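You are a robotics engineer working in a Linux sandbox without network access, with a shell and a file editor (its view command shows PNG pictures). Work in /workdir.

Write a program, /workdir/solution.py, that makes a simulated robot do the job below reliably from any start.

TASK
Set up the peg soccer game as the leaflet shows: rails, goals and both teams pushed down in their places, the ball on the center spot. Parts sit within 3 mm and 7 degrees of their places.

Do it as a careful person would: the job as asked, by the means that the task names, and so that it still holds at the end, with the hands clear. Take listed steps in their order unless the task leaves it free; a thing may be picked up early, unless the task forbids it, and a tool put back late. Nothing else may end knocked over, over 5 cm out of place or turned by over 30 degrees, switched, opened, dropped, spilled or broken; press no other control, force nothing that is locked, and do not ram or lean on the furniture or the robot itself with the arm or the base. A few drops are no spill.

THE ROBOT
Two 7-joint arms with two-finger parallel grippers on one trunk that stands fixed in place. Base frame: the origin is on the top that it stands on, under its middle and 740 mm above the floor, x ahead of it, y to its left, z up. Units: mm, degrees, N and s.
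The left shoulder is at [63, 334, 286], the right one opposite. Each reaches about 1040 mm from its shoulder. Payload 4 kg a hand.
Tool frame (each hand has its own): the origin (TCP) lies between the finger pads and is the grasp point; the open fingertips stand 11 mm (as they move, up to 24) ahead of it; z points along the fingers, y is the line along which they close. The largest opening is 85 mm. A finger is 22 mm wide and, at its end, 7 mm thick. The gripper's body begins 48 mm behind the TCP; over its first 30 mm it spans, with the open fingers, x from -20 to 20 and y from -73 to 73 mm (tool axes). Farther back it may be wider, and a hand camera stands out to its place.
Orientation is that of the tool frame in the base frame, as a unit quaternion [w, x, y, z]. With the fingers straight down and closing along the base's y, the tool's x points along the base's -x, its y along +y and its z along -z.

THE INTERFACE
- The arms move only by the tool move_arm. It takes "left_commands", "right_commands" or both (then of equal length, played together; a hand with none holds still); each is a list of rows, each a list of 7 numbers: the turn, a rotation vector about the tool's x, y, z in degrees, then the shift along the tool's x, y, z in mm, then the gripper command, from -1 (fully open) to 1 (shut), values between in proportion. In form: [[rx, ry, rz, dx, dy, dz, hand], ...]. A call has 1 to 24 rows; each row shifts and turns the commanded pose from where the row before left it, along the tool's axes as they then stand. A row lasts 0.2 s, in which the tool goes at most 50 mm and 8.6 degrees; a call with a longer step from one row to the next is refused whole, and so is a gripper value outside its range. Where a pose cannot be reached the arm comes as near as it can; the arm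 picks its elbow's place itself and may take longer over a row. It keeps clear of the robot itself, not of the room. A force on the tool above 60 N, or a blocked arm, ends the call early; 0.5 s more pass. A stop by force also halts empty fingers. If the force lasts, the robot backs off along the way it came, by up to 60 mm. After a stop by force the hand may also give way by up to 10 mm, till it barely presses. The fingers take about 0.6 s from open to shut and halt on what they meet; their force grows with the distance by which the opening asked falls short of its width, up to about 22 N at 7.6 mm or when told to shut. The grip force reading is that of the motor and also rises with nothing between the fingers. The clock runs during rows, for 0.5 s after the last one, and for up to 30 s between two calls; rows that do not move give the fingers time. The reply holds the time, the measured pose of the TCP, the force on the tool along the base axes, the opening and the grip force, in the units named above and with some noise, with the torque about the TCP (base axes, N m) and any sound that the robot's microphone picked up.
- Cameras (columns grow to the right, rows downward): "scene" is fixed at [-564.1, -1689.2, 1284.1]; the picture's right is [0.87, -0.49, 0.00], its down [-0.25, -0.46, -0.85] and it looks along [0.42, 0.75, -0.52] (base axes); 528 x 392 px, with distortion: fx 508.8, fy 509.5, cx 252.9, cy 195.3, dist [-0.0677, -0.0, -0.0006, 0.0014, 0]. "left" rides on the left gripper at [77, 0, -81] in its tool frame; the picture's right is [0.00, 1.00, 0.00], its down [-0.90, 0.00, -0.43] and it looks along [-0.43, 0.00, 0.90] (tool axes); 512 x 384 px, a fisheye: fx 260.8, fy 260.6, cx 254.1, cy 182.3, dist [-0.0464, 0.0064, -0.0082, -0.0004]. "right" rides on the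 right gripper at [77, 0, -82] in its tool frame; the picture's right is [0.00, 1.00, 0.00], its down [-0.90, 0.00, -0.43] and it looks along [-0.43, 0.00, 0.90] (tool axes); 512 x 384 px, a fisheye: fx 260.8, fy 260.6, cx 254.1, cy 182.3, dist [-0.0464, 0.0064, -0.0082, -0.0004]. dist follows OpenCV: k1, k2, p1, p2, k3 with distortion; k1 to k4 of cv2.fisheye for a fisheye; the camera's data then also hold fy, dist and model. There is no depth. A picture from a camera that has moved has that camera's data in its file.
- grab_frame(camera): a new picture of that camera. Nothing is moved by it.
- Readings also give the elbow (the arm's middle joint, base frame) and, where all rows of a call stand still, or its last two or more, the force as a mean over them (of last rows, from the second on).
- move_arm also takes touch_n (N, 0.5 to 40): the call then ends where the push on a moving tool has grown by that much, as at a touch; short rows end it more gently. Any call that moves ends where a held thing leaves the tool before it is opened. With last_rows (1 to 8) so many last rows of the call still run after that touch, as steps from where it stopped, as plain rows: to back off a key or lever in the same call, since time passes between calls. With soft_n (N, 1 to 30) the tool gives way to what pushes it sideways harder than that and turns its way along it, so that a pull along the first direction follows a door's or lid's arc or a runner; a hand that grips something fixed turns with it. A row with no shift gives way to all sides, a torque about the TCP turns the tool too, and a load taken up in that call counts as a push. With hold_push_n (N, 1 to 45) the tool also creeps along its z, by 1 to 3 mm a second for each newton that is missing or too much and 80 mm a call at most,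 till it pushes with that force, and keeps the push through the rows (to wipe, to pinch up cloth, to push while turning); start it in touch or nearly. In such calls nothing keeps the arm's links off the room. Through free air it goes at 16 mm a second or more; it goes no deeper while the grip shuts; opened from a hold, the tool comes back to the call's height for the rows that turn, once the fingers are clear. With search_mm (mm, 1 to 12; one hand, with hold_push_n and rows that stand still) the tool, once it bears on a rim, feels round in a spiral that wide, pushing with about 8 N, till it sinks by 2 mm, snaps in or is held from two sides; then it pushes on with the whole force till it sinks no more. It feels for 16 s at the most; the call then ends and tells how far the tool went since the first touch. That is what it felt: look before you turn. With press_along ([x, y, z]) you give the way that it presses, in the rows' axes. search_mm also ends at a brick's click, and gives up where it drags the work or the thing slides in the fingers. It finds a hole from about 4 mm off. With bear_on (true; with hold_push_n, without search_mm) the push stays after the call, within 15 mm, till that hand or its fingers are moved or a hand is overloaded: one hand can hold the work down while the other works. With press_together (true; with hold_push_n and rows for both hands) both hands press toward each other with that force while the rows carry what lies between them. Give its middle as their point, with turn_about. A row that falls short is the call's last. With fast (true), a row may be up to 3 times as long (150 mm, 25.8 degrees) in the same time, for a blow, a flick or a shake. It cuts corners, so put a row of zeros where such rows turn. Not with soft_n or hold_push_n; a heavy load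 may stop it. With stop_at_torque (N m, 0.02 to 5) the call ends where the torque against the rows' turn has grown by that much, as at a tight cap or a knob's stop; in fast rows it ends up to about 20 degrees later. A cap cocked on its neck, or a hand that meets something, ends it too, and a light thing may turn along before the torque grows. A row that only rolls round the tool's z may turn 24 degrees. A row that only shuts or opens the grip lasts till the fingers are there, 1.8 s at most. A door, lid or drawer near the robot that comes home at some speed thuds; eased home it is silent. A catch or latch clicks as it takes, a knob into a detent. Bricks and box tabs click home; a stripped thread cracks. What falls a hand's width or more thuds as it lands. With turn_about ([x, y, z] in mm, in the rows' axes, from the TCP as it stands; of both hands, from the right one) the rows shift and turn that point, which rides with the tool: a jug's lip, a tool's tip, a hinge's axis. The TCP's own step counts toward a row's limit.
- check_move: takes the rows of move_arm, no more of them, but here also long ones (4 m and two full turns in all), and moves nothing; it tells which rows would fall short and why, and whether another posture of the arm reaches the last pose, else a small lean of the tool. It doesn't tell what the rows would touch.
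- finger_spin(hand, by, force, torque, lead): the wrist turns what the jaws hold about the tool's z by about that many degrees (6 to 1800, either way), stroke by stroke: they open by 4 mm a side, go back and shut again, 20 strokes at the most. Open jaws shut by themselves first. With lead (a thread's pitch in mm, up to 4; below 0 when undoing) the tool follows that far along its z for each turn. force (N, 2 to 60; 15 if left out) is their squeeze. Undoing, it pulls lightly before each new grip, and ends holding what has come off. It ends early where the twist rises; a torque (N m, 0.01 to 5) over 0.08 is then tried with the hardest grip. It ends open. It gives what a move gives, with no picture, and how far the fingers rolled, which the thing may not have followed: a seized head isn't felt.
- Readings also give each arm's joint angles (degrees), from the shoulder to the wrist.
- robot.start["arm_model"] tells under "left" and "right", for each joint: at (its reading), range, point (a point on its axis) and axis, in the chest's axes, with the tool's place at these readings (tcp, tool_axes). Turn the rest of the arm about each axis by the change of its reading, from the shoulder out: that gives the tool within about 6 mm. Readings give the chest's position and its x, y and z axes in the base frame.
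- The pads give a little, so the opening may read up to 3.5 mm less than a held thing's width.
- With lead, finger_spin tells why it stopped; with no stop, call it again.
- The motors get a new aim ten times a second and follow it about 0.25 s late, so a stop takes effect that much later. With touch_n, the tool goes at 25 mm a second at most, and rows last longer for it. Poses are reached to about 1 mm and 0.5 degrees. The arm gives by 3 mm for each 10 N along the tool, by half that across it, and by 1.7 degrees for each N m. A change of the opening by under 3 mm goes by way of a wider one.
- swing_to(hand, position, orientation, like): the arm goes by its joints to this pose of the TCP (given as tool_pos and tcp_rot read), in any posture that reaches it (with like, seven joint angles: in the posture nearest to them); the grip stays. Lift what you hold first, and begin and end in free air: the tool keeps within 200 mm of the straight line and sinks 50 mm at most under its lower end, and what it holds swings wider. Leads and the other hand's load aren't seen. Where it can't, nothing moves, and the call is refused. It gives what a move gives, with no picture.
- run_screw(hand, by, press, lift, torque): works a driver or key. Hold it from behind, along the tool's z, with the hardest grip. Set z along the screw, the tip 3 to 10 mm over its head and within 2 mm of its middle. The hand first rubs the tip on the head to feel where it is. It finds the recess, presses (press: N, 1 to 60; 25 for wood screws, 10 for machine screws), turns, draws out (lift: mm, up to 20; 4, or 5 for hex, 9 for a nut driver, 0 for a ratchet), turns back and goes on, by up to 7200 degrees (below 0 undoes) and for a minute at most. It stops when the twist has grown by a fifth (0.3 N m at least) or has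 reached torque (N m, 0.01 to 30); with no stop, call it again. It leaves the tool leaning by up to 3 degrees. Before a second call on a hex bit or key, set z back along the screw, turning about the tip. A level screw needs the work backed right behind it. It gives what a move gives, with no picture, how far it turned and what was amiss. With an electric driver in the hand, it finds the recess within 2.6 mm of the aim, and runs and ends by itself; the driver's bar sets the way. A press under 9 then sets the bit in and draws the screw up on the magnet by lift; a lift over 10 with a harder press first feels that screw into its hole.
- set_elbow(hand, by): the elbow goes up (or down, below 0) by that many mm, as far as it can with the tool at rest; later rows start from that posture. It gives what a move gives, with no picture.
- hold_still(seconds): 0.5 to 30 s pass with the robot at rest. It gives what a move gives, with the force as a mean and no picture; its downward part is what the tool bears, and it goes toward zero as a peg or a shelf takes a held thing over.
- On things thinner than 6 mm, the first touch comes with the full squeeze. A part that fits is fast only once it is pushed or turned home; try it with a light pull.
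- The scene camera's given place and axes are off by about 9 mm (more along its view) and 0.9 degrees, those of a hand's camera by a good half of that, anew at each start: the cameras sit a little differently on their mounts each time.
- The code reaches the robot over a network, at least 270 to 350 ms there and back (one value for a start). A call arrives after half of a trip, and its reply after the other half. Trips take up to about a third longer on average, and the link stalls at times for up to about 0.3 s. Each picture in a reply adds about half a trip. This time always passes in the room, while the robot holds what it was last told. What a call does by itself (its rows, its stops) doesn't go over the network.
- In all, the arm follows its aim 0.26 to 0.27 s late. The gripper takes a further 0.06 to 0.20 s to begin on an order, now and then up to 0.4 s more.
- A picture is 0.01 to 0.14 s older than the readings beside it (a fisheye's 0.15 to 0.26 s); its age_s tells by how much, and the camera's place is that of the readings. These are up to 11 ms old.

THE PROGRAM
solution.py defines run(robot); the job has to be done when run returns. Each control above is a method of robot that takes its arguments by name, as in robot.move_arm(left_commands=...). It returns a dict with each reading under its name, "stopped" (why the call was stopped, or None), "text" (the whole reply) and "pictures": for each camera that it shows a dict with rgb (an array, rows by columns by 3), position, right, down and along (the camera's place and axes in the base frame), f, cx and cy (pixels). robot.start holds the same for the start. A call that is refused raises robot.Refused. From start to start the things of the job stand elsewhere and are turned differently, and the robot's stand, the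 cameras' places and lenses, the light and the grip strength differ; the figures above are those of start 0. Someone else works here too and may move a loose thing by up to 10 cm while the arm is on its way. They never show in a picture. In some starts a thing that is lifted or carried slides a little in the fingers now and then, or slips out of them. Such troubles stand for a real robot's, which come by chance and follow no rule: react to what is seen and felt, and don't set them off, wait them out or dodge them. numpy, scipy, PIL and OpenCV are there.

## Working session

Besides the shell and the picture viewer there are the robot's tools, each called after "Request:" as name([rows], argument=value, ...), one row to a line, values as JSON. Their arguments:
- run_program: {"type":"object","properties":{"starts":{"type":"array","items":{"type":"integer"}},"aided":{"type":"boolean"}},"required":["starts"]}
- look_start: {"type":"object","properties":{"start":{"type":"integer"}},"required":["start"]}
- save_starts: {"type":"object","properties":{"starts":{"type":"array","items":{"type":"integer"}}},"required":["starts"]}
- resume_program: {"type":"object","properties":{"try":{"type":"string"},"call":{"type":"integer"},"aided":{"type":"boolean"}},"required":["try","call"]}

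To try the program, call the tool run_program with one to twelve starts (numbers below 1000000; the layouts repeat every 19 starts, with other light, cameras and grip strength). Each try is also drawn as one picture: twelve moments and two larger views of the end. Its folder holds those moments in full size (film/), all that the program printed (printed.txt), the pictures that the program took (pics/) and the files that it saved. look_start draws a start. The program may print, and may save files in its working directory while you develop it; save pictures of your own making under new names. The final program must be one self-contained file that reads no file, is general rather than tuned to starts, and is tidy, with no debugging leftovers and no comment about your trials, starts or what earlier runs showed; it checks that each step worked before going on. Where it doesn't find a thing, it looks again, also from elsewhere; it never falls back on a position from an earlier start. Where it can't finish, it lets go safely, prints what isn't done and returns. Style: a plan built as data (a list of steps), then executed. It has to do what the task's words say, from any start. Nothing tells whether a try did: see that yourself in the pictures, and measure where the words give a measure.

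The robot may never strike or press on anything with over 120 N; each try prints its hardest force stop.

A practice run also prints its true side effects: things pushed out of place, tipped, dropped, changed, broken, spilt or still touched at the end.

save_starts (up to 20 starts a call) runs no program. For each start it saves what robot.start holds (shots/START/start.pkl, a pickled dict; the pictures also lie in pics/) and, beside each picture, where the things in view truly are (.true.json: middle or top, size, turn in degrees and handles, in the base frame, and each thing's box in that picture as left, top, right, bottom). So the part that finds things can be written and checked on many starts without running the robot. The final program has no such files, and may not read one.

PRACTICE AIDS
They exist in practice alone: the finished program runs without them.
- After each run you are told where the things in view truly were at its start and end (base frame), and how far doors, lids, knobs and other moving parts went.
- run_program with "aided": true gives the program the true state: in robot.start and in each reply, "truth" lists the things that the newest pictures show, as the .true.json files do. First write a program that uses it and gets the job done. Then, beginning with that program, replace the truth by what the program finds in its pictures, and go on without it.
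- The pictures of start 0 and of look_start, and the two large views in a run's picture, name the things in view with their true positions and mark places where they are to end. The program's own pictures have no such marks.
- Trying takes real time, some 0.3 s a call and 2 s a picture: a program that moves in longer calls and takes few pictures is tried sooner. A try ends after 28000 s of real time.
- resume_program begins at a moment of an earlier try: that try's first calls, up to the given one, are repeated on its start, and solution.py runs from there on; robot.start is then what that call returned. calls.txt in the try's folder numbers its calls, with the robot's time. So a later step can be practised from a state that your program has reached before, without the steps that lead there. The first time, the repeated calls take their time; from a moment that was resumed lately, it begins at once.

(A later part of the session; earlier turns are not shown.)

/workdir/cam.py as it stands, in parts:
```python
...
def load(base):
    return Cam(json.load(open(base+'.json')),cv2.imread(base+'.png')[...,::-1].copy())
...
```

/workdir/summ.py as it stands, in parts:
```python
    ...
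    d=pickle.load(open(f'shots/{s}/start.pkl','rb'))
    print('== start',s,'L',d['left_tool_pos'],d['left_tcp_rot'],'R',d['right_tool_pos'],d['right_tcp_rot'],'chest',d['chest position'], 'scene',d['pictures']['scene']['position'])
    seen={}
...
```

View /workdir/v/m1.png

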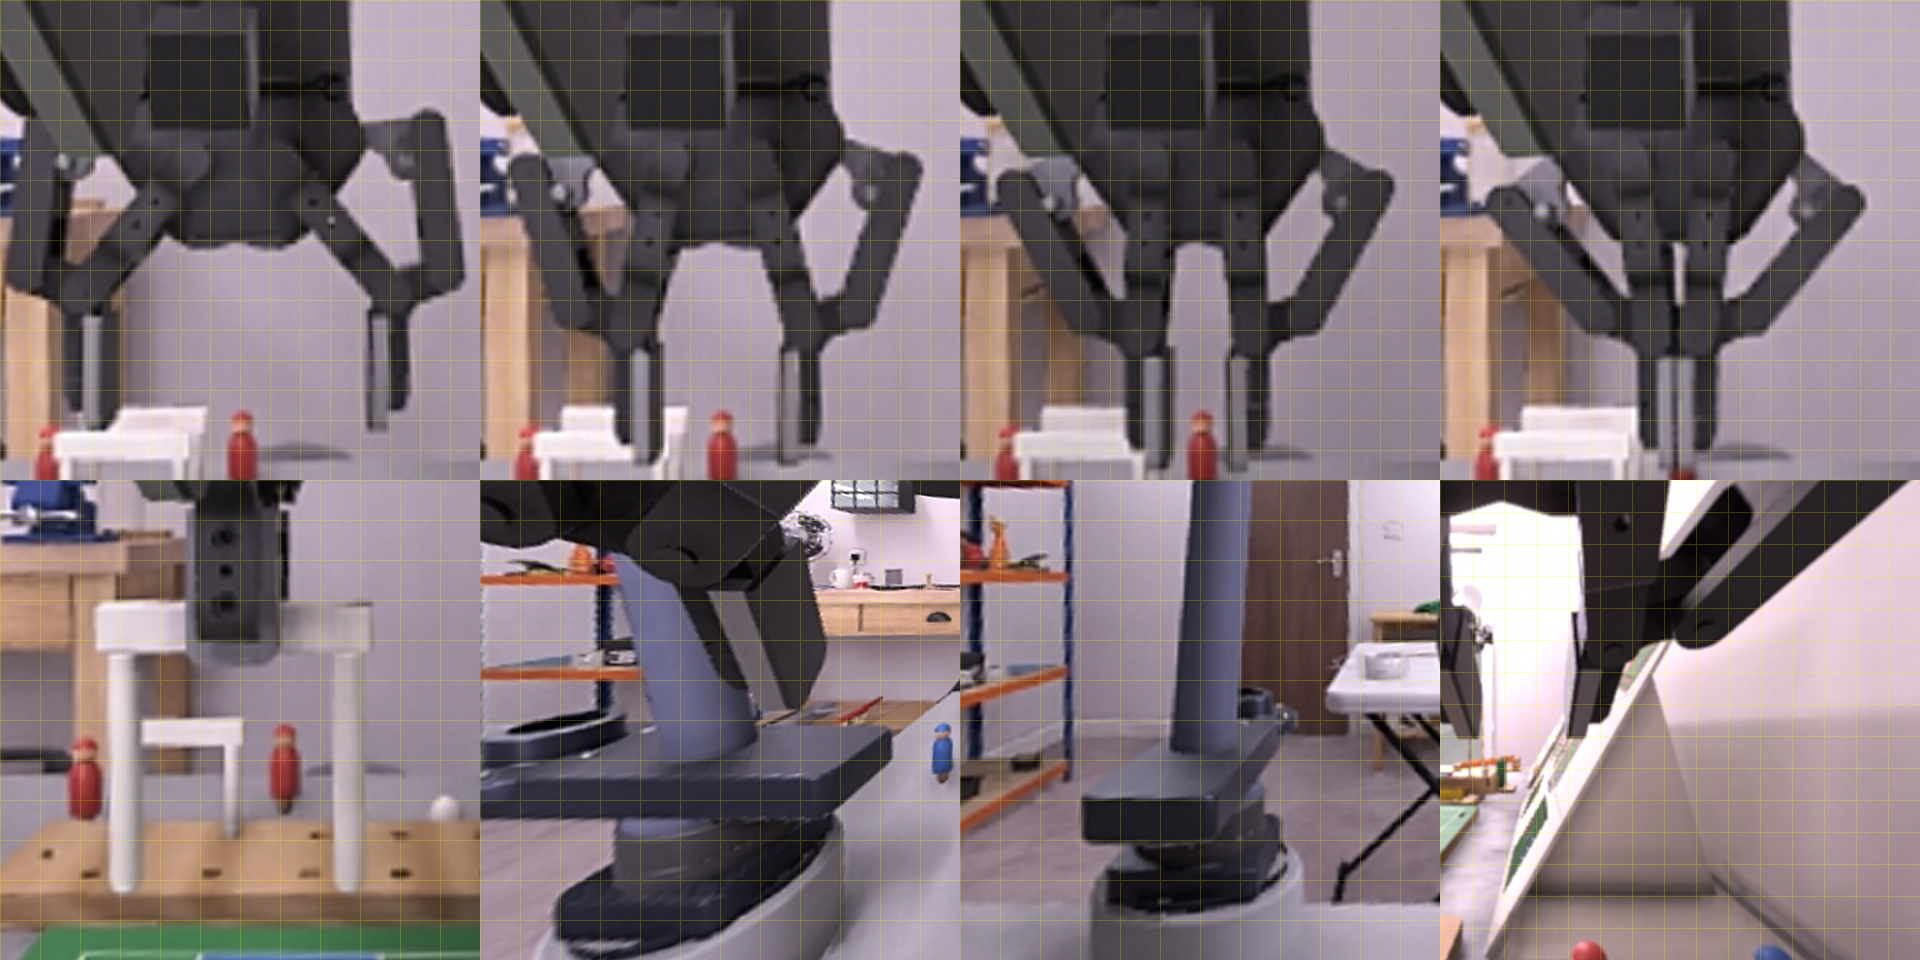

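```bash
mkdir -p /workdir/src; cd /workdir; cat > src/a_base.py <<'E'
"""Sets up the peg soccer game as its leaflet shows.

The program finds the pitch, calibrates the hand cameras on its markings, reads the line-up
from the leaflet and finds the parts. It then builds a plan (a list of steps) and executes it.
Each part is measured just before it is gripped, watched while it is carried, felt into its
place with light touches and looked at again afterwards.

Units are mm, degrees and N. Poses are 4 x 4 matrices in the robot's base frame.
"""
from dataclasses import dataclass, field
from itertools import product

import cv2
import numpy as np
from scipy import ndimage
from scipy.optimize import least_squares
from scipy.spatial.transform import Rotation


class Trouble(Exception):
    """A step did not work; the message says why."""


# ---------------------------------------------------------------- poses

def frame(position=(0, 0, 0), axes=None):
    pose = np.eye(4)
    pose[:3, 3] = position
    if axes is not None:
        pose[:3, :3] = axes
    return pose


def shift(x=0.0, y=0.0, z=0.0):
    return frame((x, y, z))


def turn(x=0.0, y=0.0, z=0.0):
    return frame(axes=cv2.Rodrigues(np.radians(np.array([x, y, z], float)))[0])


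def flat(x, y, yaw=0.0, z=0.0):
    return shift(x, y, z) @ turn(z=yaw)


def inverse(pose):
    return frame(-pose[:3, :3].T @ pose[:3, 3], pose[:3, :3].T)


def carry(pose, points):
    return np.asarray(points, float) @ pose[:3, :3].T + pose[:3, 3]


def turn_of(pose):
    return Rotation.from_matrix(pose[:3, :3]).as_rotvec(degrees=True)


def blend(a, b, share):
    step = inverse(a) @ b
    return a @ shift(*(share * step[:3, 3])) @ turn(*(share * turn_of(step)))


def norm(vectors):
    return np.linalg.norm(vectors, axis=-1)


def unit(vectors):
    vectors = np.asarray(vectors, float)
    return vectors / (norm(vectors)[..., None] + 1e-12)


def wrap(angle):
    return (angle + 180) % 360 - 180


def bearing(vector):
    return np.degrees(np.arctan2(vector[..., 1], vector[..., 0]))


def angle_between(a, b):
    return np.degrees(np.arccos(np.clip(np.sum(unit(a) * unit(b), -1), -1, 1)))


def swing(a, b):
    """The shortest turn that takes direction a to direction b."""
    return turn(*(unit(np.cross(a, b)) * angle_between(a, b)))


UP = np.array([0.0, 0.0, 1.0])
FINGERS_DOWN = turn(x=180)


def hand_pose(position, heading, lean=(0.0, 0.0)):
    """Fingers down with the camera toward heading, then leaned about the base's x and y."""
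    return frame(position) @ turn(*lean) @ turn(z=heading) @ FINGERS_DOWN


def heading_and_lean(pose):
    lean = swing(-UP, pose[:3, 2])
    return bearing(lean[:3, :3].T @ pose[:3, 0]), turn_of(lean)[:2]


# ---------------------------------------------------------------- room taken by things

class Block:
    """A box with rounded edges; with two half sizes of zero it is a rod."""

    def __init__(self, pose, half, radius=0.0):
        self.pose, self.half, self.radius = pose, np.array(half, float), radius

    def at(self, pose):
        return Block(pose @ self.pose, self.half, self.radius)

    def distance(self, points):
        beyond = np.abs(carry(inverse(self.pose), points)) - self.half
        return norm(np.maximum(beyond, 0)) + np.minimum(beyond.max(-1), 0) - self.radius

    def beads(self, spacing):
        """Spheres (x, y, z, radius) that outline the block."""
        lines = [np.linspace(-h, h, int(np.ceil(2 * h / spacing)) + 1) for h in self.half]
        points = np.array(list(product(*lines)))
        points = points[(np.abs(points) >= self.half - 1e-6).any(1)]
        return np.c_[carry(self.pose, points), np.full(len(points), self.radius)]


def block(xs, ys, zs, radius=0.0):
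    spans = np.array([xs, ys, zs], float)
    return Block(frame(spans.mean(1)), np.abs(spans[:, 1] - spans[:, 0]) / 2, radius)


def rod(a, b, radius):
    a, b = np.array(a, float), np.array(b, float)
    return Block(frame((a + b) / 2) @ swing(UP, b - a), (0, 0, norm(b - a) / 2), radius)


def gaps(poses, beads, blocks, enough=40.0):
    """For each pose, the least distance of the beads from the blocks, capped at enough."""
    poses = np.asarray(poses)
    points = np.einsum("nij,kj->nki", poses[:, :3, :3], beads[:, :3]) + poses[:, None, :3, 3]
    least = np.full(len(poses), enough)
    middle = points.mean(1)
    span = (norm(beads[:, :3] - beads[:, :3].mean(0)) + beads[:, 3]).max()
    for item in blocks:
        near = np.flatnonzero(item.distance(middle) < span + least)
        if len(near):
            least[near] = np.minimum(least[near], (item.distance(points[near]) - beads[:, 3]).min(1))
    return least


# ---------------------------------------------------------------- the robot's shape

FULL_OPENING = 85.0
UPPER_ARM, FOREARM, HAND_LENGTH = 420.8, 314.4, 309.5
CAMERA_MOUNT = shift(76.9, 0, -81.4) @ turn(y=-25.5) @ turn(z=90)
MAST = [rod((0, 0, -40), (0, 0, 10), 60), block((-130, 70), (-28, 28), (60, 108)),
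        rod((0, 0, 100), (-170, 0, 750), 22)]


def fingertip(opening):
    """How far the fingertips stand ahead of the TCP."""
    return 24.5 - 13.2 * (max(opening, 0.0) / FULL_OPENING) ** 2.6


def finger_blocks(opening):
    tip, face = fingertip(opening), opening / 2
    blocks = []
    for side in (-1, 1):
        blocks += [
            block((-10, 10), (side * (face + 1), side * (face + 6.5)), (tip - 38, tip - 1), 1),
            block((-7, 7), (side * (face + 8), side * (face + 13.5)), (tip - 42, tip - 7), 1),
            block((-8, 8), (side * (face + 6), side * (face + 24)), (tip - 50, tip - 48), 6),
            rod((-6, side * (face + 23), tip - 50), (-6, side * (55 + opening / 12), tip - 94), 8),
            rod((6, side * (face + 23), tip - 50), (6, side * (55 + opening / 12), tip - 94), 8),
            rod((-12, side * (face + 8), tip - 56), (-12, side * 14, -68), 8),
            rod((12, side * (face + 8), tip - 56), (12, side * 14, -68), 8)]
    return blocks + [block((-10, 10), (-16, 16), (-80, -58), 10)]


def hand_beads(opening):
    fingers = [item.beads(7 + item.radius) for item in finger_blocks(opening)]
    body = [rod((0, 0, -118), (0, 0, -150), 42), rod((0, 0, -170), (0, 0, -310), 47),
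            block((-48, -42), (-8, 8), (-118, -89), 10), block((72, 90), (-6, 6), (-108, -90), 11),
            rod((40, 0, -125), (70, 0, -108), 10), block((45, 62), (-22, 22), (-170, -150), 26)]
    return np.vstack(fingers + [item.beads(item.radius) for item in body])
E
cat > src/b_view.py <<'E'


# ---------------------------------------------------------------- pictures

def colour_score(rgb, colour):
    """From -1 (not that colour) to 1 (that colour), for white-balanced pixels."""
    r, g, b = rgb[..., 0], rgb[..., 1], rgb[..., 2]
    total = r + g + b + 30
    red = (r - g - np.maximum(g - b, 0)) / total
    margin = {
        "green": lambda: (g - np.maximum(r, b)) / total - 0.045,
        "red": lambda: (red - 0.135) * 0.7,
        "blue": lambda: (b - np.maximum(r, g)) / total - 0.085,
        "yellow": lambda: np.minimum((g - b) / total - 0.165, (r - g) / total + 0.02),
        "wood": lambda: np.minimum(np.minimum((r - b) / total - 0.07, 0.17 - red), (r - g) / total + 0.02),
        "plain": lambda: 0.06 - (rgb.max(-1) - rgb.min(-1)) / total,
    }[colour]()
    return np.clip(margin / 0.035, -1, 1)


def white_balance(rgb):
    """Gains that turn the table, the walls and the paper grey."""
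    pixels = rgb.reshape(-1, 3)[::7].astype(float)
    pixels = pixels[(pixels.min(1) > 70) & (pixels.max(1) < 250)]
    gains = np.ones(3)
    for tolerance in (0.35, 0.15, 0.08):
        balanced = pixels * gains
        grey = pixels[np.ptp(balanced, axis=1) < tolerance * balanced.max(1)]
        if len(grey) > 100:
            gains = np.median(grey.mean(1, keepdims=True) / grey, axis=0)
    return gains.astype(np.float32)


class View:
    """A picture, with the means to relate its pixels to points in the room."""

    def __init__(self, picture, gains, tool=None, mount=CAMERA_MOUNT, opening=FULL_OPENING):
        self.rgb = cv2.GaussianBlur(picture["rgb"].astype(np.float32) * gains, (0, 0), 0.7)
        self.focal = np.array([picture["f"], picture.get("fy", picture["f"])])
        self.centre = np.array([picture["cx"], picture["cy"]])
        self.dist = np.array(picture.get("dist", np.zeros(5)), float)
        self.fisheye = picture.get("model") == "fisheye"
        axes = Rotation.from_matrix(np.stack([picture[k] for k in ("right", "down", "along")], 1))
        self.pose = frame(picture["position"], axes.as_matrix())
        self.tool, self.opening = None, opening
        self.scores = {}
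        self.clear = np.ones(self.rgb.shape[:2], np.float32)
        if tool is not None:
            self.tool = frame(tool[:3, 3], self.pose[:3, :3] @ CAMERA_MOUNT[:3, :3].T)
            self.remount(mount)

    @property
    def eye(self):
        return self.pose[:3, 3]

    def remount(self, mount):
        """Takes a new estimate of the camera's place on the hand, and masks the hand out."""
        self.pose = self.tool @ mount
        hidden = np.zeros(self.rgb.shape[:2], np.uint8)
        for item in finger_blocks(self.opening):
            corners = Block(item.pose, item.half + item.radius).beads(20)[:, :3]
            pixels = self.project(carry(self.tool, corners)).round().astype(np.int32)
            cv2.fillConvexPoly(hidden, cv2.convexHull(pixels), 1)
        rows, columns = np.indices(hidden.shape)
        hidden[np.hypot(columns - self.centre[0], rows - self.centre[1]) > 256] = 1
        self.clear = 1 - cv2.dilate(hidden, np.ones((5, 5), np.uint8)).astype(np.float32)

    def project(self, points, pose=None):
        pose = self.pose if pose is None else pose
        local = (points - pose[:3, 3]) @ pose[:3, :3]
        radius = np.hypot(local[..., 0], local[..., 1]) + 1e-9
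        angle = np.minimum(np.arctan2(radius, local[..., 2]), 1.3 if self.fisheye else 0.8)
        k = self.dist
        if self.fisheye:
            t = angle ** 2
            spread = angle * (1 + t * (k[0] + t * (k[1] + t * (k[2] + t * k[3]))))
        else:
            t = np.tan(angle) ** 2
            spread = np.tan(angle) * (1 + t * (k[0] + t * k[1]))
        return local[..., :2] * (spread / radius)[..., None] * self.focal + self.centre

    @staticmethod
    def sample(image, pixels):
        pixels = np.asarray(pixels, np.float32)
        grid = pixels.reshape(-1, 2)
        padded = np.pad(grid, ((0, -len(grid) % 1024), (0, 0))).reshape(-1, 1024, 2)
        if not len(padded):
            return np.zeros(pixels.shape[:-1] + image.shape[2:], np.float32)
        values = cv2.remap(image, padded, None, cv2.INTER_LINEAR)
        return values.reshape(-1, *image.shape[2:])[:len(grid)].reshape(pixels.shape[:-1] + image.shape[2:])

    def score(self, colour):
        if colour not in self.scores:
            self.scores[colour] = colour_score(self.rgb, colour).astype(np.float32)
        return self.scores[colour]

    def sees(self, pixels):
        return self.sample(self.clear, pixels) > 0.99


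def mean_score(views, colour, points):
    """The colour's score at these points, averaged over the views that show them."""
    total, count = np.zeros(points.shape[:-1]), np.zeros(points.shape[:-1])
    for view in views:
        pixels = view.project(points)
        weight = view.sample(view.clear, pixels)
        total += weight * view.sample(view.score(colour), pixels)
        count += weight
    return total / np.maximum(count, 1)


def table_grid(centre, reach, step):
    xs = np.arange(-reach, reach + step / 2, step)
    return np.stack(np.meshgrid(centre[0] + xs, centre[1] + xs, [0.0], indexing="ij"), -1)[:, :, 0]


def search(views, marks, centre, reach, yaws, step=5.0, keep=1):
    """Slides a pattern of marks (x, y, z, colour, weight) over the table; gives (score, pose) pairs."""
    margin = int(max(np.hypot(mark[0], mark[1]) for mark in marks) / step) + 2
    grid = table_grid(centre, round(reach / step) * step + margin * step, step)
    maps = {key: mean_score(views, key[1], grid + key[0] * UP).astype(np.float32)
            for key in {mark[2:4] for mark in marks}}
    size = len(grid) - 2 * margin
    best, best_yaw = np.full((size, size), -np.inf), np.zeros((size, size))
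    for yaw in yaws:
        offsets = np.round(carry(turn(z=yaw), [mark[:3] for mark in marks]) / step).astype(int) + margin
        total = np.zeros((size, size), np.float32)
        for (i, j, _), mark in zip(offsets, marks):
            total += mark[4] * maps[mark[2:4]][i:i + size, j:j + size]
        best_yaw[total > best] = yaw
        best = np.maximum(best, total)
    best /= sum(abs(mark[4]) for mark in marks)
    peaks = np.argwhere(best >= ndimage.maximum_filter(best, int(40 / step) | 1))
    peaks = sorted(peaks, key=lambda peak: -best[tuple(peak)])[:keep]
    return [(best[i, j], flat(*grid[i + margin, j + margin, :2], best_yaw[i, j])) for i, j in peaks]


def marks_on(xs, ys, z, colour, weight):
    """Marks on a grid, which share the given weight."""
    return [(x, y, z, colour, weight / (len(xs) * len(ys))) for x in xs for y in ys]


def profiles(view, points, tangents, outward, reach):
    """Colours along short lines across a curve: (pixels, normals, offsets, colours, fully seen)."""
    pixels = view.project(points)
    along = view.project(points + 0.2 * tangents) - pixels
    normals = unit(np.stack([along[:, 1], -along[:, 0]], 1))
    normals *= np.where(np.sum((view.project(points + 0.2 * outward) - pixels) * normals, 1) < 0, -1, 1)[:, None]
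    offsets = np.arange(-round(2 * reach) - 8, round(2 * reach) + 9) / 2
    lines = pixels[:, None] + offsets[None, :, None] * normals[:, None]
    seen = view.sees(lines[:, [4, len(offsets) // 2, -5]]).all(1)
    return pixels, normals, offsets[8:-8], view.sample(view.rgb, lines), seen


def beside(values, pixels):
    """The values that many pixels further out along each profile."""
    start = 8 + round(2 * pixels)
    return values[:, start:values.shape[1] - 16 + start]


def peak_offsets(strength, offsets, preference):
    """Where each row's best peak is, its column, and whether it is a true peak."""
    inner = strength[:, 1:-1]
    is_peak = (inner >= strength[:, :-2]) & (inner > strength[:, 2:])
    column = np.where(is_peak, inner * preference[:, 1:-1], -1).argmax(1)
    rows = np.arange(len(column))
    before, top, after = (strength[rows, column + k] for k in range(3))
    fine = np.clip(0.5 * (before - after) / np.minimum(before - 2 * top + after, -1e-6), -1, 1)
    return offsets[column + 1] + fine / 2, column + 1, is_peak[rows, column]


@dataclass
class Matches:
    """Model points, the pixels where their edges were found, and the edges' normals."""
    view: View
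    points: np.ndarray
    pixels: np.ndarray
    normals: np.ndarray
    tried: int

    def misses(self, pose, camera=None):
        return np.sum((self.view.project(carry(pose, self.points), camera) - self.pixels) * self.normals, 1)


def support(matches, pose, within=1.0):
    """The share of the visible model points that lie on a found edge, and their number."""
    hits = sum(np.count_nonzero(np.abs(m.misses(pose)) < within) for m in matches)
    return hits / max(sum(m.tried for m in matches), 1), hits


def refine(match, views, pose, freedom, reaches=(7, 4, 2.5)):
    """Fits a pose to edges. freedom is (pose with its adjustments applied, their likely sizes)."""
    adjust, sizes = freedom
    start, values = pose, np.zeros(len(sizes))
    for reach in reaches:
        matches = [match(view, pose, reach) for view in views]

        def misses(x):
            errors = np.concatenate([m.misses(adjust(start, x)) for m in matches]) / (reach / 4)
            return np.concatenate([np.sign(errors) * np.sqrt(np.log1p(errors ** 2)), x / sizes])

        values = least_squares(misses, values, x_scale=sizes, max_nfev=12, ftol=1e-4).x
        pose = adjust(start, values)
    return (pose, *support([match(view, pose, 2.5) for view in views], pose))


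ON_TABLE = (lambda pose, x: pose @ flat(*x), np.array([30.0, 30.0, 15.0]))


# ---------------------------------------------------------------- the pitch

PITCH_TOP = 18.0
FIELD_HOLES = list(product((-48, 48), (-60, -20, 20, 60))) + [(0, -40), (0, 40)]
KEEPER_HOLES = {"red": (0, 85), "blue": (0, -85)}
PITCH_BLOCK = block((-100, 100), (-150, 150), (0, PITCH_TOP))
PITCH_MARKS = (marks_on((-88, -60, 60, 88), np.linspace(-138, 138, 7), PITCH_TOP, "green", 3)
               + marks_on((-15, 15), (-55, 0, 55), PITCH_TOP, "green", 0.5)
               + marks_on((-18, 18), (88, 102, 118), PITCH_TOP, "red", 1)
               + marks_on((-18, 18), (-88, -102, -118), PITCH_TOP, "blue", 1)
               + marks_on((-112, 112), np.linspace(-130, 130, 5), PITCH_TOP, "green", -1)
               + marks_on((-80, 0, 80), (-162, 162), PITCH_TOP, "green", -0.6))


def pitch_markings():
    """Rows of x, y, normal x, normal y, and 1 for a hole's rim or 0 for a white line."""
    rows = []
    for side in (-1, 1):
        rows += [(side * 77.25, y, 1, 0, 0) for y in np.arange(-122, 123, 6)]
        rows += [(x, side * 128.45, 0, 1, 0) for x in np.arange(-72, 73, 4)]
        rows += [(x, side * 75.65, 0, 1, 0) for x in np.arange(-28, 29, 4)]
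        rows += [(side * x, -0.1, 0, 1, 0) for x in np.arange(30, 73, 4)]
        rows += [(x, side * y, 1, 0, 0) for x in (-33.3, 33.3) for y in np.arange(81, 107, 4)]
    rings = [(0, 0, 25.0, 28, 0)] + [(x, y, 5.15, 10, 1) for x, y in FIELD_HOLES + list(KEEPER_HOLES.values())]
    rings += [(x, y, 4.3, 8, 1) for x, y in product((-28, 28), (-115, 115))]
    for x, y, radius, count, rim in rings:
        angles = (np.arange(count) + 0.5) * 2 * np.pi / count
        rows += [(x + radius * c, y + radius * s, c, s, rim) for c, s in zip(np.cos(angles), np.sin(angles))]
    return np.array(rows, float)


MARKINGS = pitch_markings()


def match_pitch(view, pose, reach):
    points = np.c_[MARKINGS[:, :2], np.full(len(MARKINGS), PITCH_TOP)]
    outward = np.c_[MARKINGS[:, 2:4], np.zeros(len(MARKINGS))] @ pose[:3, :3].T
    pixels, normals, offsets, colours, seen = profiles(view, carry(pose, points), np.cross(UP, outward), outward, reach)
    white, bright, rim = colours.min(2), colours.max(2), MARKINGS[:, 4:] > 0
    ridge = beside(white, 0) - (beside(white, -2) + beside(white, 2)) / 2
    strength = np.where(rim, beside(bright, 1) - beside(bright, -1), ridge)
    contrast = np.where(rim, strength, beside(white, 0) - np.maximum(beside(white, -3.5), beside(white, 3.5)))
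    painted = np.max([colour_score(beside(colours, 3.5), c) for c in ("green", "red", "blue")], 0) > 0
    where, column, found = peak_offsets(strength, offsets, painted * (contrast > 8) + 1e-3)
    rows = np.arange(len(points))
    found &= seen & painted[rows, column] & (contrast[rows, column] > 8)
    return Matches(view, points[found], (pixels + where[:, None] * normals)[found], normals[found], seen.sum())


def calibrate(views, mount, pitch):
    """Fits a camera's place on its hand, together with the pitch's pose, to views of the pitch."""
    values, sizes = np.zeros(9), np.array([8, 8, 8, 0.8, 0.8, 0.8, 60, 60, 20])
    step = inverse(CAMERA_MOUNT) @ mount
    values[:6] = *step[:3, 3], *turn_of(step)

    def estimates(x):
        return CAMERA_MOUNT @ shift(*x[:3]) @ turn(*x[3:6]), pitch @ flat(*x[6:])

    for reach in (10, 7, 4, 2.5):
        matches = [match_pitch(view, estimates(values)[1], reach) for view in views]

        def misses(x):
            camera, pose = estimates(x)
            errors = np.concatenate([m.misses(pose, m.view.tool @ camera) for m in matches]) / (reach / 6)
            return np.concatenate([np.sign(errors) * np.sqrt(np.log1p(errors ** 2)), x / sizes])

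        values = least_squares(misses, values, x_scale=sizes, max_nfev=15, ftol=1e-5).x
        for view in views:
            view.remount(estimates(values)[0])
    mount, pitch = estimates(values)
    return mount, pitch, min(support([m], pitch)[0] for m in matches)
E
cat > src/d_arm.py <<'E'


# ---------------------------------------------------------------- an arm

ROW_SHIFT, ROW_TURN, ROWS_PER_CALL = 45.0, 8.3, 24
ROLL_LIMIT = 163.0


class Arm:
    """One arm: its readings, its commanded pose, its camera and what it holds."""

    def __init__(self, robot, name):
        self.robot, self.name = robot, name
        model = robot.start["arm_model"][name]
        self.base = np.array(model["point"][0][:2])
        self.shoulder = np.array([*self.base, robot.start["chest position"][2]])
        self.roll_sign = -np.sign(np.dot(model["axis"][6], model["tool_axes"][2]))
        self.note(robot.start)
        self.aim, self.doubt = self.pose, 2.0
        self.command = -1.0
        self.gains = white_balance(robot.start["pictures"][name]["rgb"])
        self.mount, self.calibrated = CAMERA_MOUNT, False
        self.load = None

    def note(self, reply):
        w, x, y, z = reply[self.name + "_tcp_rot"]
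        self.pose = frame(reply[self.name + "_tool_pos"], Rotation.from_quat([x, y, z, w]).as_matrix())
        self.opening = reply[self.name + "_gripper_width"]
        self.force = np.array(reply.get(self.name + "_mean force", reply[self.name + "_force"]))
        self.joints = np.array(reply[self.name + "_joint angles"])
        self.elbow = np.array(reply[self.name + "_elbow"])

    def blocks(self):
        """The room that the arm takes, as the other arm has to see it."""
        wrist = carry(self.pose, (0, 0, -HAND_LENGTH))
        return [rod(self.shoulder, self.elbow, 55), rod(self.elbow, wrist, 50),
                rod(wrist, carry(self.pose, (0, 0, -90)), 50),
                block((-45, 90), (-60, 60), (-170, -60), 10).at(self.pose),
                *(item.at(self.pose) for item in finger_blocks(self.opening))]

    def beads(self, opening=None):
        beads = hand_beads(self.opening if opening is None else opening)
        return beads if self.load is None else np.vstack([beads, self.load])

    def wrist_of(self, poses):
        return poses[..., :3, 3] - HAND_LENGTH * poses[..., :3, 2] - self.shoulder

    def roll_of(self, pose):
        """The hand's roll from the middle of the last joint's range."""
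        return wrap(heading_and_lean(pose)[0] - bearing(self.wrist_of(pose)))

    def strain(self, poses):
        """0 for an easy pose, rising to 1 at the edge of the arm's reach; more beyond it."""
        poses = np.asarray(poses)
        wrist = self.wrist_of(poses)
        length, out = norm(wrist), norm(wrist[:, :2])
        cosine = (FOREARM ** 2 + length ** 2 - UPPER_ARM ** 2) / (2 * FOREARM * length)
        slope = np.arctan2(wrist[:, 2], out) - np.arccos(np.clip(cosine, -1, 1))
        forearm = np.c_[unit(wrist[:, :2]) * np.cos(slope)[:, None], np.sin(slope)]
        bend = angle_between(forearm, poses[:, :3, 2])
        upright = poses[:, :2, 0] + poses[:, :2, 2] * (poses[:, 2, 0] / (1.001 - poses[:, 2, 2]))[:, None]
        roll = np.abs(wrap(bearing(upright) - bearing(wrist)))
        return np.max([np.zeros(len(poses)), (length - 620) / 95, (330 - length) / 72, (260 - out) / 80,
                       (bend - 90) / 20, (roll - ROLL_LIMIT + 25) / 25], 0)

    def rows_through(self, poses, shift_per_row=np.inf, turn_per_row=np.inf):
        path = [self.aim]
        for goal in poses:
            start, step = path[-1], inverse(path[-1]) @ goal
            count = int(max(norm(step[:3, 3]) / shift_per_row, norm(turn_of(step)) / turn_per_row)) + 1
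            path += [blend(start, goal, (k + 1) / count) for k in range(count)]
        steps = [inverse(a) @ b for a, b in zip(path, path[1:])]
        return path, [[*map(float, turn_of(s)), *map(float, s[:3, 3]), self.command] for s in steps]

    def can_follow(self, poses):
        if len(poses) > ROWS_PER_CALL:
            poses = [poses[k] for k in np.linspace(0, len(poses) - 1, ROWS_PER_CALL).round().astype(int)]
        try:
            reply = self.robot.check_move(**{self.name + "_commands": self.rows_through(poses)[1]})
        except self.robot.Refused:
            return False
        return "fall short" not in reply["text"]

    def move(self, poses, pace=ROW_SHIFT, rest=0, touch=None):
        """Goes through the poses. Gives the reason if the robot stopped early, else None."""
        path, rows = self.rows_through(poses, pace, min(ROW_TURN, 1 + pace / 2))
        path += path[-1:] * rest
        rows += [[0.0] * 6 + [self.command]] * rest
        options = {} if touch is None else {"touch_n": float(touch)}
        size = int(np.ceil(len(rows) / np.ceil(len(rows) / ROWS_PER_CALL)))
        for first in range(0, len(rows), size):
            reply = self.robot.move_arm(**{self.name + "_commands": rows[first:first + size]}, **options)
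            self.note(reply)
            stopped = self.track_aim(path[first:first + size + 1], reply)
            if stopped:
                return stopped
        return None

    def track_aim(self, path, reply):
        """Keeps the estimate of the commanded pose, about which the real one wanders a little."""
        if reply["stopped"] and "row's line" in reply["stopped"]:
            fine = [blend(a, b, share) for a, b in zip(path, path[1:]) for share in np.linspace(0, 1, 11)]
            self.aim = min(fine, key=lambda pose: norm(pose[:3, 3] - self.pose[:3, 3]))
            return reply["stopped"]
        error = inverse(path[-1]) @ self.pose
        if reply["stopped"] or norm(error[:3, 3]) > 12 or norm(turn_of(error)) > 3:
            self.aim, self.doubt = self.pose, 1.0
            return reply["stopped"] or "the arm fell short"
        self.aim = path[-1]
        if norm(self.force) < 2.5 and not np.allclose(path[0], path[-1]):
            noise = 0.6 if norm(path[-1][:3, 3] - path[max(len(path) - 6, 0)][:3, 3]) < 25 else 4.0
            gain = self.doubt / (self.doubt + noise)
            self.aim, self.doubt = blend(self.aim, self.pose, gain), self.doubt * (1 - gain) + 0.02
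        return None

    def go(self, poses, pace=ROW_SHIFT, rest=0, touch=None):
        stopped = self.move(poses, pace, rest, touch)
        if stopped:
            raise Trouble(f"the {self.name} arm did not arrive: {stopped}")

    def set_opening(self, opening):
        self.command = float(np.clip(1 - 2 * opening / FULL_OPENING, -1, 1))

    def fingers(self, opening):
        self.set_opening(opening)
        return self.move([self.aim], rest=1)

    def picture(self):
        picture = self.robot.grab_frame(camera=self.name)["pictures"][self.name]
        return View(picture, self.gains, self.pose, self.mount, self.opening)

    def crossing(self, start, goal, height, bow):
        """Poses from start to goal that pass at the given height, with the wrist circling the base.

        bow pulls the middle of the way toward the base (or pushes it out), in mm."""
        heading, lean = zip(heading_and_lean(start), heading_and_lean(goal))
        wrist = self.wrist_of(np.array([start, goal]))
        out, around = norm(wrist[:, :2]), bearing(wrist)
        by_joints = self.roll_sign * (self.joints[6] + self.joints[4] * np.cos(np.radians(self.joints[5])))
        roll = by_joints + wrap(heading[0] - around[0] - by_joints), wrap(heading[1] - around[1])
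        levels = max(height, start[2, 3]), max(height, goal[2, 3])
        length = max(np.hypot(out[1] - out[0], out.max() * np.radians(around[1] - around[0])), 2 * abs(bow))
        twist = np.hypot(roll[1] - roll[0] + around[1] - around[0], norm(lean[1] - lean[0]))
        count = int(max(np.hypot(length, levels[1] - levels[0]) / (ROW_SHIFT - 8), twist / (ROW_TURN - 0.5))) + 1
        poses = []
        for share in np.linspace(0, 1, count + 1):
            def between(pair):
                return pair[0] + share * (pair[1] - pair[0])

            pose = hand_pose((0, 0, 0), between(around) + between(roll), between(lean))
            radius = between(out) - bow * np.sin(np.pi * share)
            pose[:3, 3] = self.shoulder + carry(turn(z=between(around)), (radius, 0, 0)) + HAND_LENGTH * pose[:3, 2]
            pose[2, 3] = between(levels)
            poses.append(pose)
        return poses + [goal]
E
cat > dev.py <<'E'
import pickle,time,sys,os,traceback
import numpy as np
class Wrap:
    """Logs every call for offline study."""
    def __init__(s,robot):
        s._r=robot; s.start=robot.start; s.Refused=robot.Refused; s.log=[('start',{},robot.start)]; s.truth=robot.start.get('truth')
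    def __getattr__(s,name):
        f=getattr(s._r,name)
        def g(**kw):
            r=f(**kw); s.log.append((name,kw,r))
            if r.get('truth'): s.truth=r['truth']
            return r
        return g
    def dump(s,**extra):
        for _,_,r in s.log:
            for c in ('scene','left','right'):
                if c in r and isinstance(r[c],dict) and 'rgb' in r[c]: del r[c]
        pickle.dump((s.log,extra),open('log.pkl','wb'))
E
cat > src/c_parts.py <<'E'
E
cat > src/e_cell.py <<'E'


# ---------------------------------------------------------------- the work cell

class Cell:
    def __init__(self, robot):
        self.robot = robot
        self.arms = [Arm(robot, "left"), Arm(robot, "right")]
        self.active = None
        self.pitch = None
        self.leaflet = None
        self.views = []

    def blocks(self, arm):
        blocks = [block((-900, 1500), (-2000, 2000), (-99, 60))] + MAST
        blocks += [rod((*a.base, 0), (*a.base, 290), 50) for a in self.arms]
        if self.pitch is not None:
            blocks.append(LEAFLET_BLOCK.at(self.pitch @ flat(130, 0)))
            blocks.append(block((370, 900), (-2000, 2000), (0, 2000)).at(self.pitch))
            blocks.append(block((-200, 400), (400, 2000), (0, 270)).at(self.pitch))
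        return blocks

    def other(self, arm):
        return self.arms[1 - self.arms.index(arm)]

    def travel(self, arm, goal, rest=2, floor=0.0):
        """Takes the hand to the goal by the lowest way that keeps well clear of everything."""
        blocks, beads = self.blocks(arm) + self.other(arm).blocks(), arm.beads()
        needed = min(18.0, gaps([arm.aim, goal], beads, blocks).min() - 1.5)
        heights = [h for h in (floor, 110, 140, 180, 240, 320, 380) if h >= floor]
        ways = sorted(product(heights, (0, 50, 110, -60)), key=lambda way: way[0] + abs(way[1]))
        for height, bow in ways:
            poses = arm.crossing(arm.aim, goal, height, bow)
            dense = np.array(arm.rows_through(poses, 20)[0])
            limit = max(1.15, arm.strain([arm.aim])[0] + 0.05)
            if arm.strain(dense).max() < limit and gaps(dense, beads, blocks).min() >= needed and arm.can_follow(poses):
                return arm.go(poses, rest=rest)
        raise Trouble(f"the {arm.name} hand finds no clear way")

    def park(self, arm):
        side = np.sign(arm.base[1])
        spot = carry(flat(*arm.base, side * 62), (400, 0, 340))
        if norm(arm.aim[:3, 3] - spot) > 30:
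            self.travel(arm, hand_pose(spot, side * 62), rest=0)

    def use(self, arm):
        if self.active is not arm:
            self.park(self.other(arm))
            self.active = arm
        return arm

    def viewpoints(self, arm, point, distance, heading=None, tilt=0.0):
        """Poses from which the arm's camera sees the point, each with a cost."""
        now = arm.roll_of(arm.aim)
        poses, costs = [], []
        for turned, tilted, scale in product(range(0, 360, 15), (0, -15, 15, 30), (1, 1.3, 1.7)):
            toward = turned if heading is None else heading + turned
            pose = hand_pose((0, 0, 0), toward) @ turn(y=-tilt - tilted)
            pose[:3, 3] = point - carry(pose @ CAMERA_MOUNT, distance * scale * unit((0, -0.16, 1)))
            poses.append(pose)
            costs.append(abs(tilted) / 20 + 3 * (scale - 1) + (
                abs(arm.roll_of(pose) - now) / 200 if heading is None else abs(wrap(turned)) / 45))
        poses, costs = np.array(poses), np.array(costs)
        strain = arm.strain(poses)
        poses, costs = poses[strain < 1], (costs + strain)[strain < 1]
        if len(poses):
            clear = gaps(poses, arm.beads(), self.blocks(arm)) > 22
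            poses, costs = poses[clear], costs[clear]
        return [(cost + (arm is not self.active) * 0.7, arm, pose) for cost, pose in zip(costs, poses)]

    def look(self, point, distance, heading=None, tilt=0.0, arms=None):
        """Takes a picture of the point, as nearly from the given side as the arms can."""
        choices = [c for arm in arms or self.arms for c in self.viewpoints(arm, point, distance, heading, tilt)]
        for _, arm, pose in sorted(choices, key=lambda choice: choice[0])[:6]:
            try:
                self.travel(self.use(arm), pose, rest=3)
                return arm, arm.picture()
            except Trouble as trouble:
                print(trouble)
        raise Trouble("no hand gets a view of the spot")

    def collect(self):
        start = self.robot.start["pictures"]
        views = [View(start["scene"], white_balance(start["scene"]["rgb"]))]
        views += [View(start[arm.name], arm.gains, arm.pose) for arm in self.arms]
        score, self.pitch = search(views, PITCH_MARKS, (400, 0), 600, range(0, 360, 10), 8.0)[0]
        print("coarse", score, self.pitch[:3, 3], bearing(self.pitch[:3, 0]))
        for arm in self.arms:
            arm.go([shift(z=max(0, 330 - arm.aim[2, 3])) @ arm.aim])
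        centre = carry(self.pitch, (0, 0, PITCH_TOP))
        for arm in sorted(self.arms, key=lambda a: norm(a.base - centre[:2])):
            try:
                _, view = self.look(carry(self.pitch, (40, 0, 0)), 400, 180, 0, [arm])
                score, pitch = search([view], PITCH_MARKS, centre, 80, range(0, 360, 3), 3.0)[0]
                views = [view]
                arm.mount, self.pitch, quality = calibrate(views, arm.mount, pitch)
                print(arm.name, score, self.pitch[:3, 3], bearing(self.pitch[:3, 0]), quality)
                centre = carry(self.pitch, (0, 0, PITCH_TOP))
                around, side = bearing(centre[:2] - arm.base), np.sign(arm.roll_of(arm.aim))
                for roll, tilt in ((120, 22), (20, -12), (-70, 15), (-130, -8)):
                    views.append(self.look(centre, 230, around + side * roll, tilt, [arm])[1])
                    arm.mount, self.pitch, quality = calibrate(views, arm.mount, self.pitch)
                    step = inverse(CAMERA_MOUNT) @ arm.mount
                    print(arm.name, self.pitch[:3, 3], bearing(self.pitch[:3, 0]), quality, step[:3, 3], turn_of(step))
            except Trouble as trouble:
                print("trouble", trouble)
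        for spot in ((0, 250), (-220, 0), (-200, -250), (0, -320), (170, -310)):
            try:
                self.look(carry(self.pitch, (*spot, 0)), 300)
            except Trouble as trouble:
                print("trouble", spot, trouble)


LEAFLET_BLOCK = block((0, 170), (-212, 212), (-60, 308)).at(turn(y=30))
E
cat > build.sh <<'E'
#!/bin/bash
cd /workdir; cat src/[a-z]_*.py > core.py
E
chmod +x build.sh; ./build.sh
cat > solution.py <<'E'
import sys; sys.path.insert(0,'/workdir')
import core,dev,numpy as np
np.set_printoptions(precision=2,suppress=True,linewidth=200)
def run(robot):
    w=dev.Wrap(robot); cell=core.Cell(w)
    try: cell.collect()
    finally: w.dump(mounts={a.name:a.mount for a in cell.arms},pitch=cell.pitch)
E
python3 - <<'E'
import pickle,time,numpy as np
from core import *
np.set_printoptions(precision=3,suppress=True,linewidth=200)
print(CAMERA_MOUNT)
for s in range(19):
    d=pickle.load(open(f'shots/{s}/start.pkl','rb'))
    class R: start=d
    c=Cell(R); st=d['pictures']; t=time.time()
    views=[View(st['scene'],white_balance(st['scene']['rgb']))]+[View(st[a.name],a.gains,a.pose) for a in c.arms]
    r=search(views,PITCH_MARKS,(400,0),600,range(0,360,10),8.,2)
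    print(s,[(round(float(a),2),b[:2,3],round(bearing(b[:3,0]))) for a,b in r],round(time.time()-t,2),[(a.roll_sign,round(a.roll_of(a.pose)),a.joints[6]) for a in c.arms],c.arms[0].gains)
E
```

```text
[[  0.     -0.903  -0.431  76.9  ]
 [  1.      0.      0.      0.   ]
 [  0.     -0.431   0.903 -81.4  ]
 [  0.      0.      0.      1.   ]]
0 [(0.44, array([376.,   8.]), 0), (0.19, array([424.,  -8.]), -30)] 0.41 [(np.float64(-1.0), -145, np.float64(145.0)), (np.float64(1.0), -159, np.float64(-141.0))] [0.968 1.052 0.982]
1 [(0.66, array([368.,   0.]), 0), (0.17, array([320.,  -8.]), 30)] 0.32 [(np.float64(-1.0), -147, np.float64(140.8)), (np.float64(1.0), -149, np.float64(-137.0))] [0.951 1.053 1.003]
2 [(0.49, array([376.,   0.]), 0), (0.11, array([432.,  16.]), 30)] 0.3 [(np.float64(-1.0), -133, np.float64(133.6)), (np.float64(1.0), -173, np.float64(-149.9))] [0.967 1.065 0.972]
3 [(0.64, array([376.,   0.]), 0), (0.15, array([320., -16.]), 30)] 0.32 [(np.float64(-1.0), -152, np.float64(142.0)), (np.float64(1.0), -166, np.float64(-134.6))] [0.995 1.057 0.953]
4 [(0.49, array([368., -16.]), 0), (0.07, array([368., -96.]), 180)] 0.32 [(np.float64(-1.0), -150, np.float64(140.9)), (np.float64(1.0), -169, np.float64(-145.4))] [0.954 1.057 0.993]
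5 [(0.25, array([360., -16.]), 0), (0.07, array([-184.,  376.]), -60)] 0.3 [(np.float64(-1.0), -149, np.float64(142.1)), (np.float64(1.0), -158, np.float64(-142.1))] [0.911 1.057 1.043]
6 [(0.8, array([360.,  -8.]), 0), (0.19, array([416.,   8.]), 30)] 0.29 [(np.float64(-1.0), -152, np.float64(138.3)), (np.float64(1.0), 176, np.float64(138.9))] [0.975 1.034 0.992]
7 [(0.61, array([368.,  -8.]), 0), (0.13, array([320., -32.]), 30)] 0.28 [(np.float64(-1.0), -144, np.float64(140.4)), (np.float64(1.0), -167, np.float64(-133.7))] [0.937 1.053 1.016]
8 [(0.6, array([360.,   0.]), 0), (0.03, array([408., -56.]), 90)] 0.29 [(np.float64(-1.0), -136, np.float64(134.6)), (np.float64(1.0), -165, np.float64(-133.6))] [0.874 1.062 1.095]
9 [(0.69, array([ 320., -352.]), 0), (0.1, array([  8., 104.]), 120)] 0.31 [(np.float64(-1.0), -130, np.float64(129.8)), (np.float64(1.0), -91, np.float64(-88.5))] [0.969 1.047 0.988]
10 [(0.9, array([368.,   0.]), 0), (0.26, array([416.,  16.]), 30)] 0.27 [(np.float64(-1.0), -150, np.float64(140.2)), (np.float64(1.0), -179, np.float64(131.2))] [0.98  1.046 0.972]
11 [(0.61, array([384., -56.]), 0), (0.15, array([312., -72.]), 30)] 0.29 [(np.float64(-1.0), -153, np.float64(141.3)), (np.float64(1.0), -170, np.float64(-134.4))] [0.983 1.054 0.968]
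12 [(0.71, array([368., -56.]), 0), (0.19, array([416., -72.]), -30)] 0.31 [(np.float64(-1.0), -134, np.float64(132.3)), (np.float64(1.0), -154, np.float64(-145.2))] [1.    1.048 0.955]
13 [(0.93, array([376.,  -8.]), 0), (0.22, array([320.,   8.]), -30)] 0.3 [(np.float64(-1.0), -144, np.float64(137.9)), (np.float64(1.0), 176, np.float64(140.3))] [0.983 1.04  0.977]
14 [(0.85, array([360.,  -8.]), 0), (0.22, array([312., -24.]), 30)] 0.27 [(np.float64(-1.0), -149, np.float64(141.0)), (np.float64(1.0), 173, np.float64(139.0))] [0.963 1.056 0.986]
15 [(0.69, array([368.,  -8.]), 0), (0.19, array([320.,   8.]), -30)] 0.32 [(np.float64(-1.0), -151, np.float64(140.0)), (np.float64(1.0), 171, np.float64(136.4))] [0.987 1.037 0.979]
16 [(0.74, array([360., -56.]), 0), (0.21, array([408., -72.]), -30)] 0.33 [(np.float64(-1.0), -142, np.float64(143.4)), (np.float64(1.0), -169, np.float64(-147.9))] [0.959 1.059 0.987]
17 [(0.45, array([360.,  -8.]), 0), (0.06, array([-40., 592.]), -50)] 0.33 [(np.float64(-1.0), -146, np.float64(137.3)), (np.float64(1.0), -163, np.float64(-141.3))] [0.907 1.052 1.051]
18 [(0.99, array([312.,   0.]), 0), (0.24, array([360., -24.]), -30)] 0.33 [(np.float64(-1.0), -147, np.float64(141.0)), (np.float64(1.0), -143, np.float64(-136.8))] [0.997 1.047 0.958]
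```

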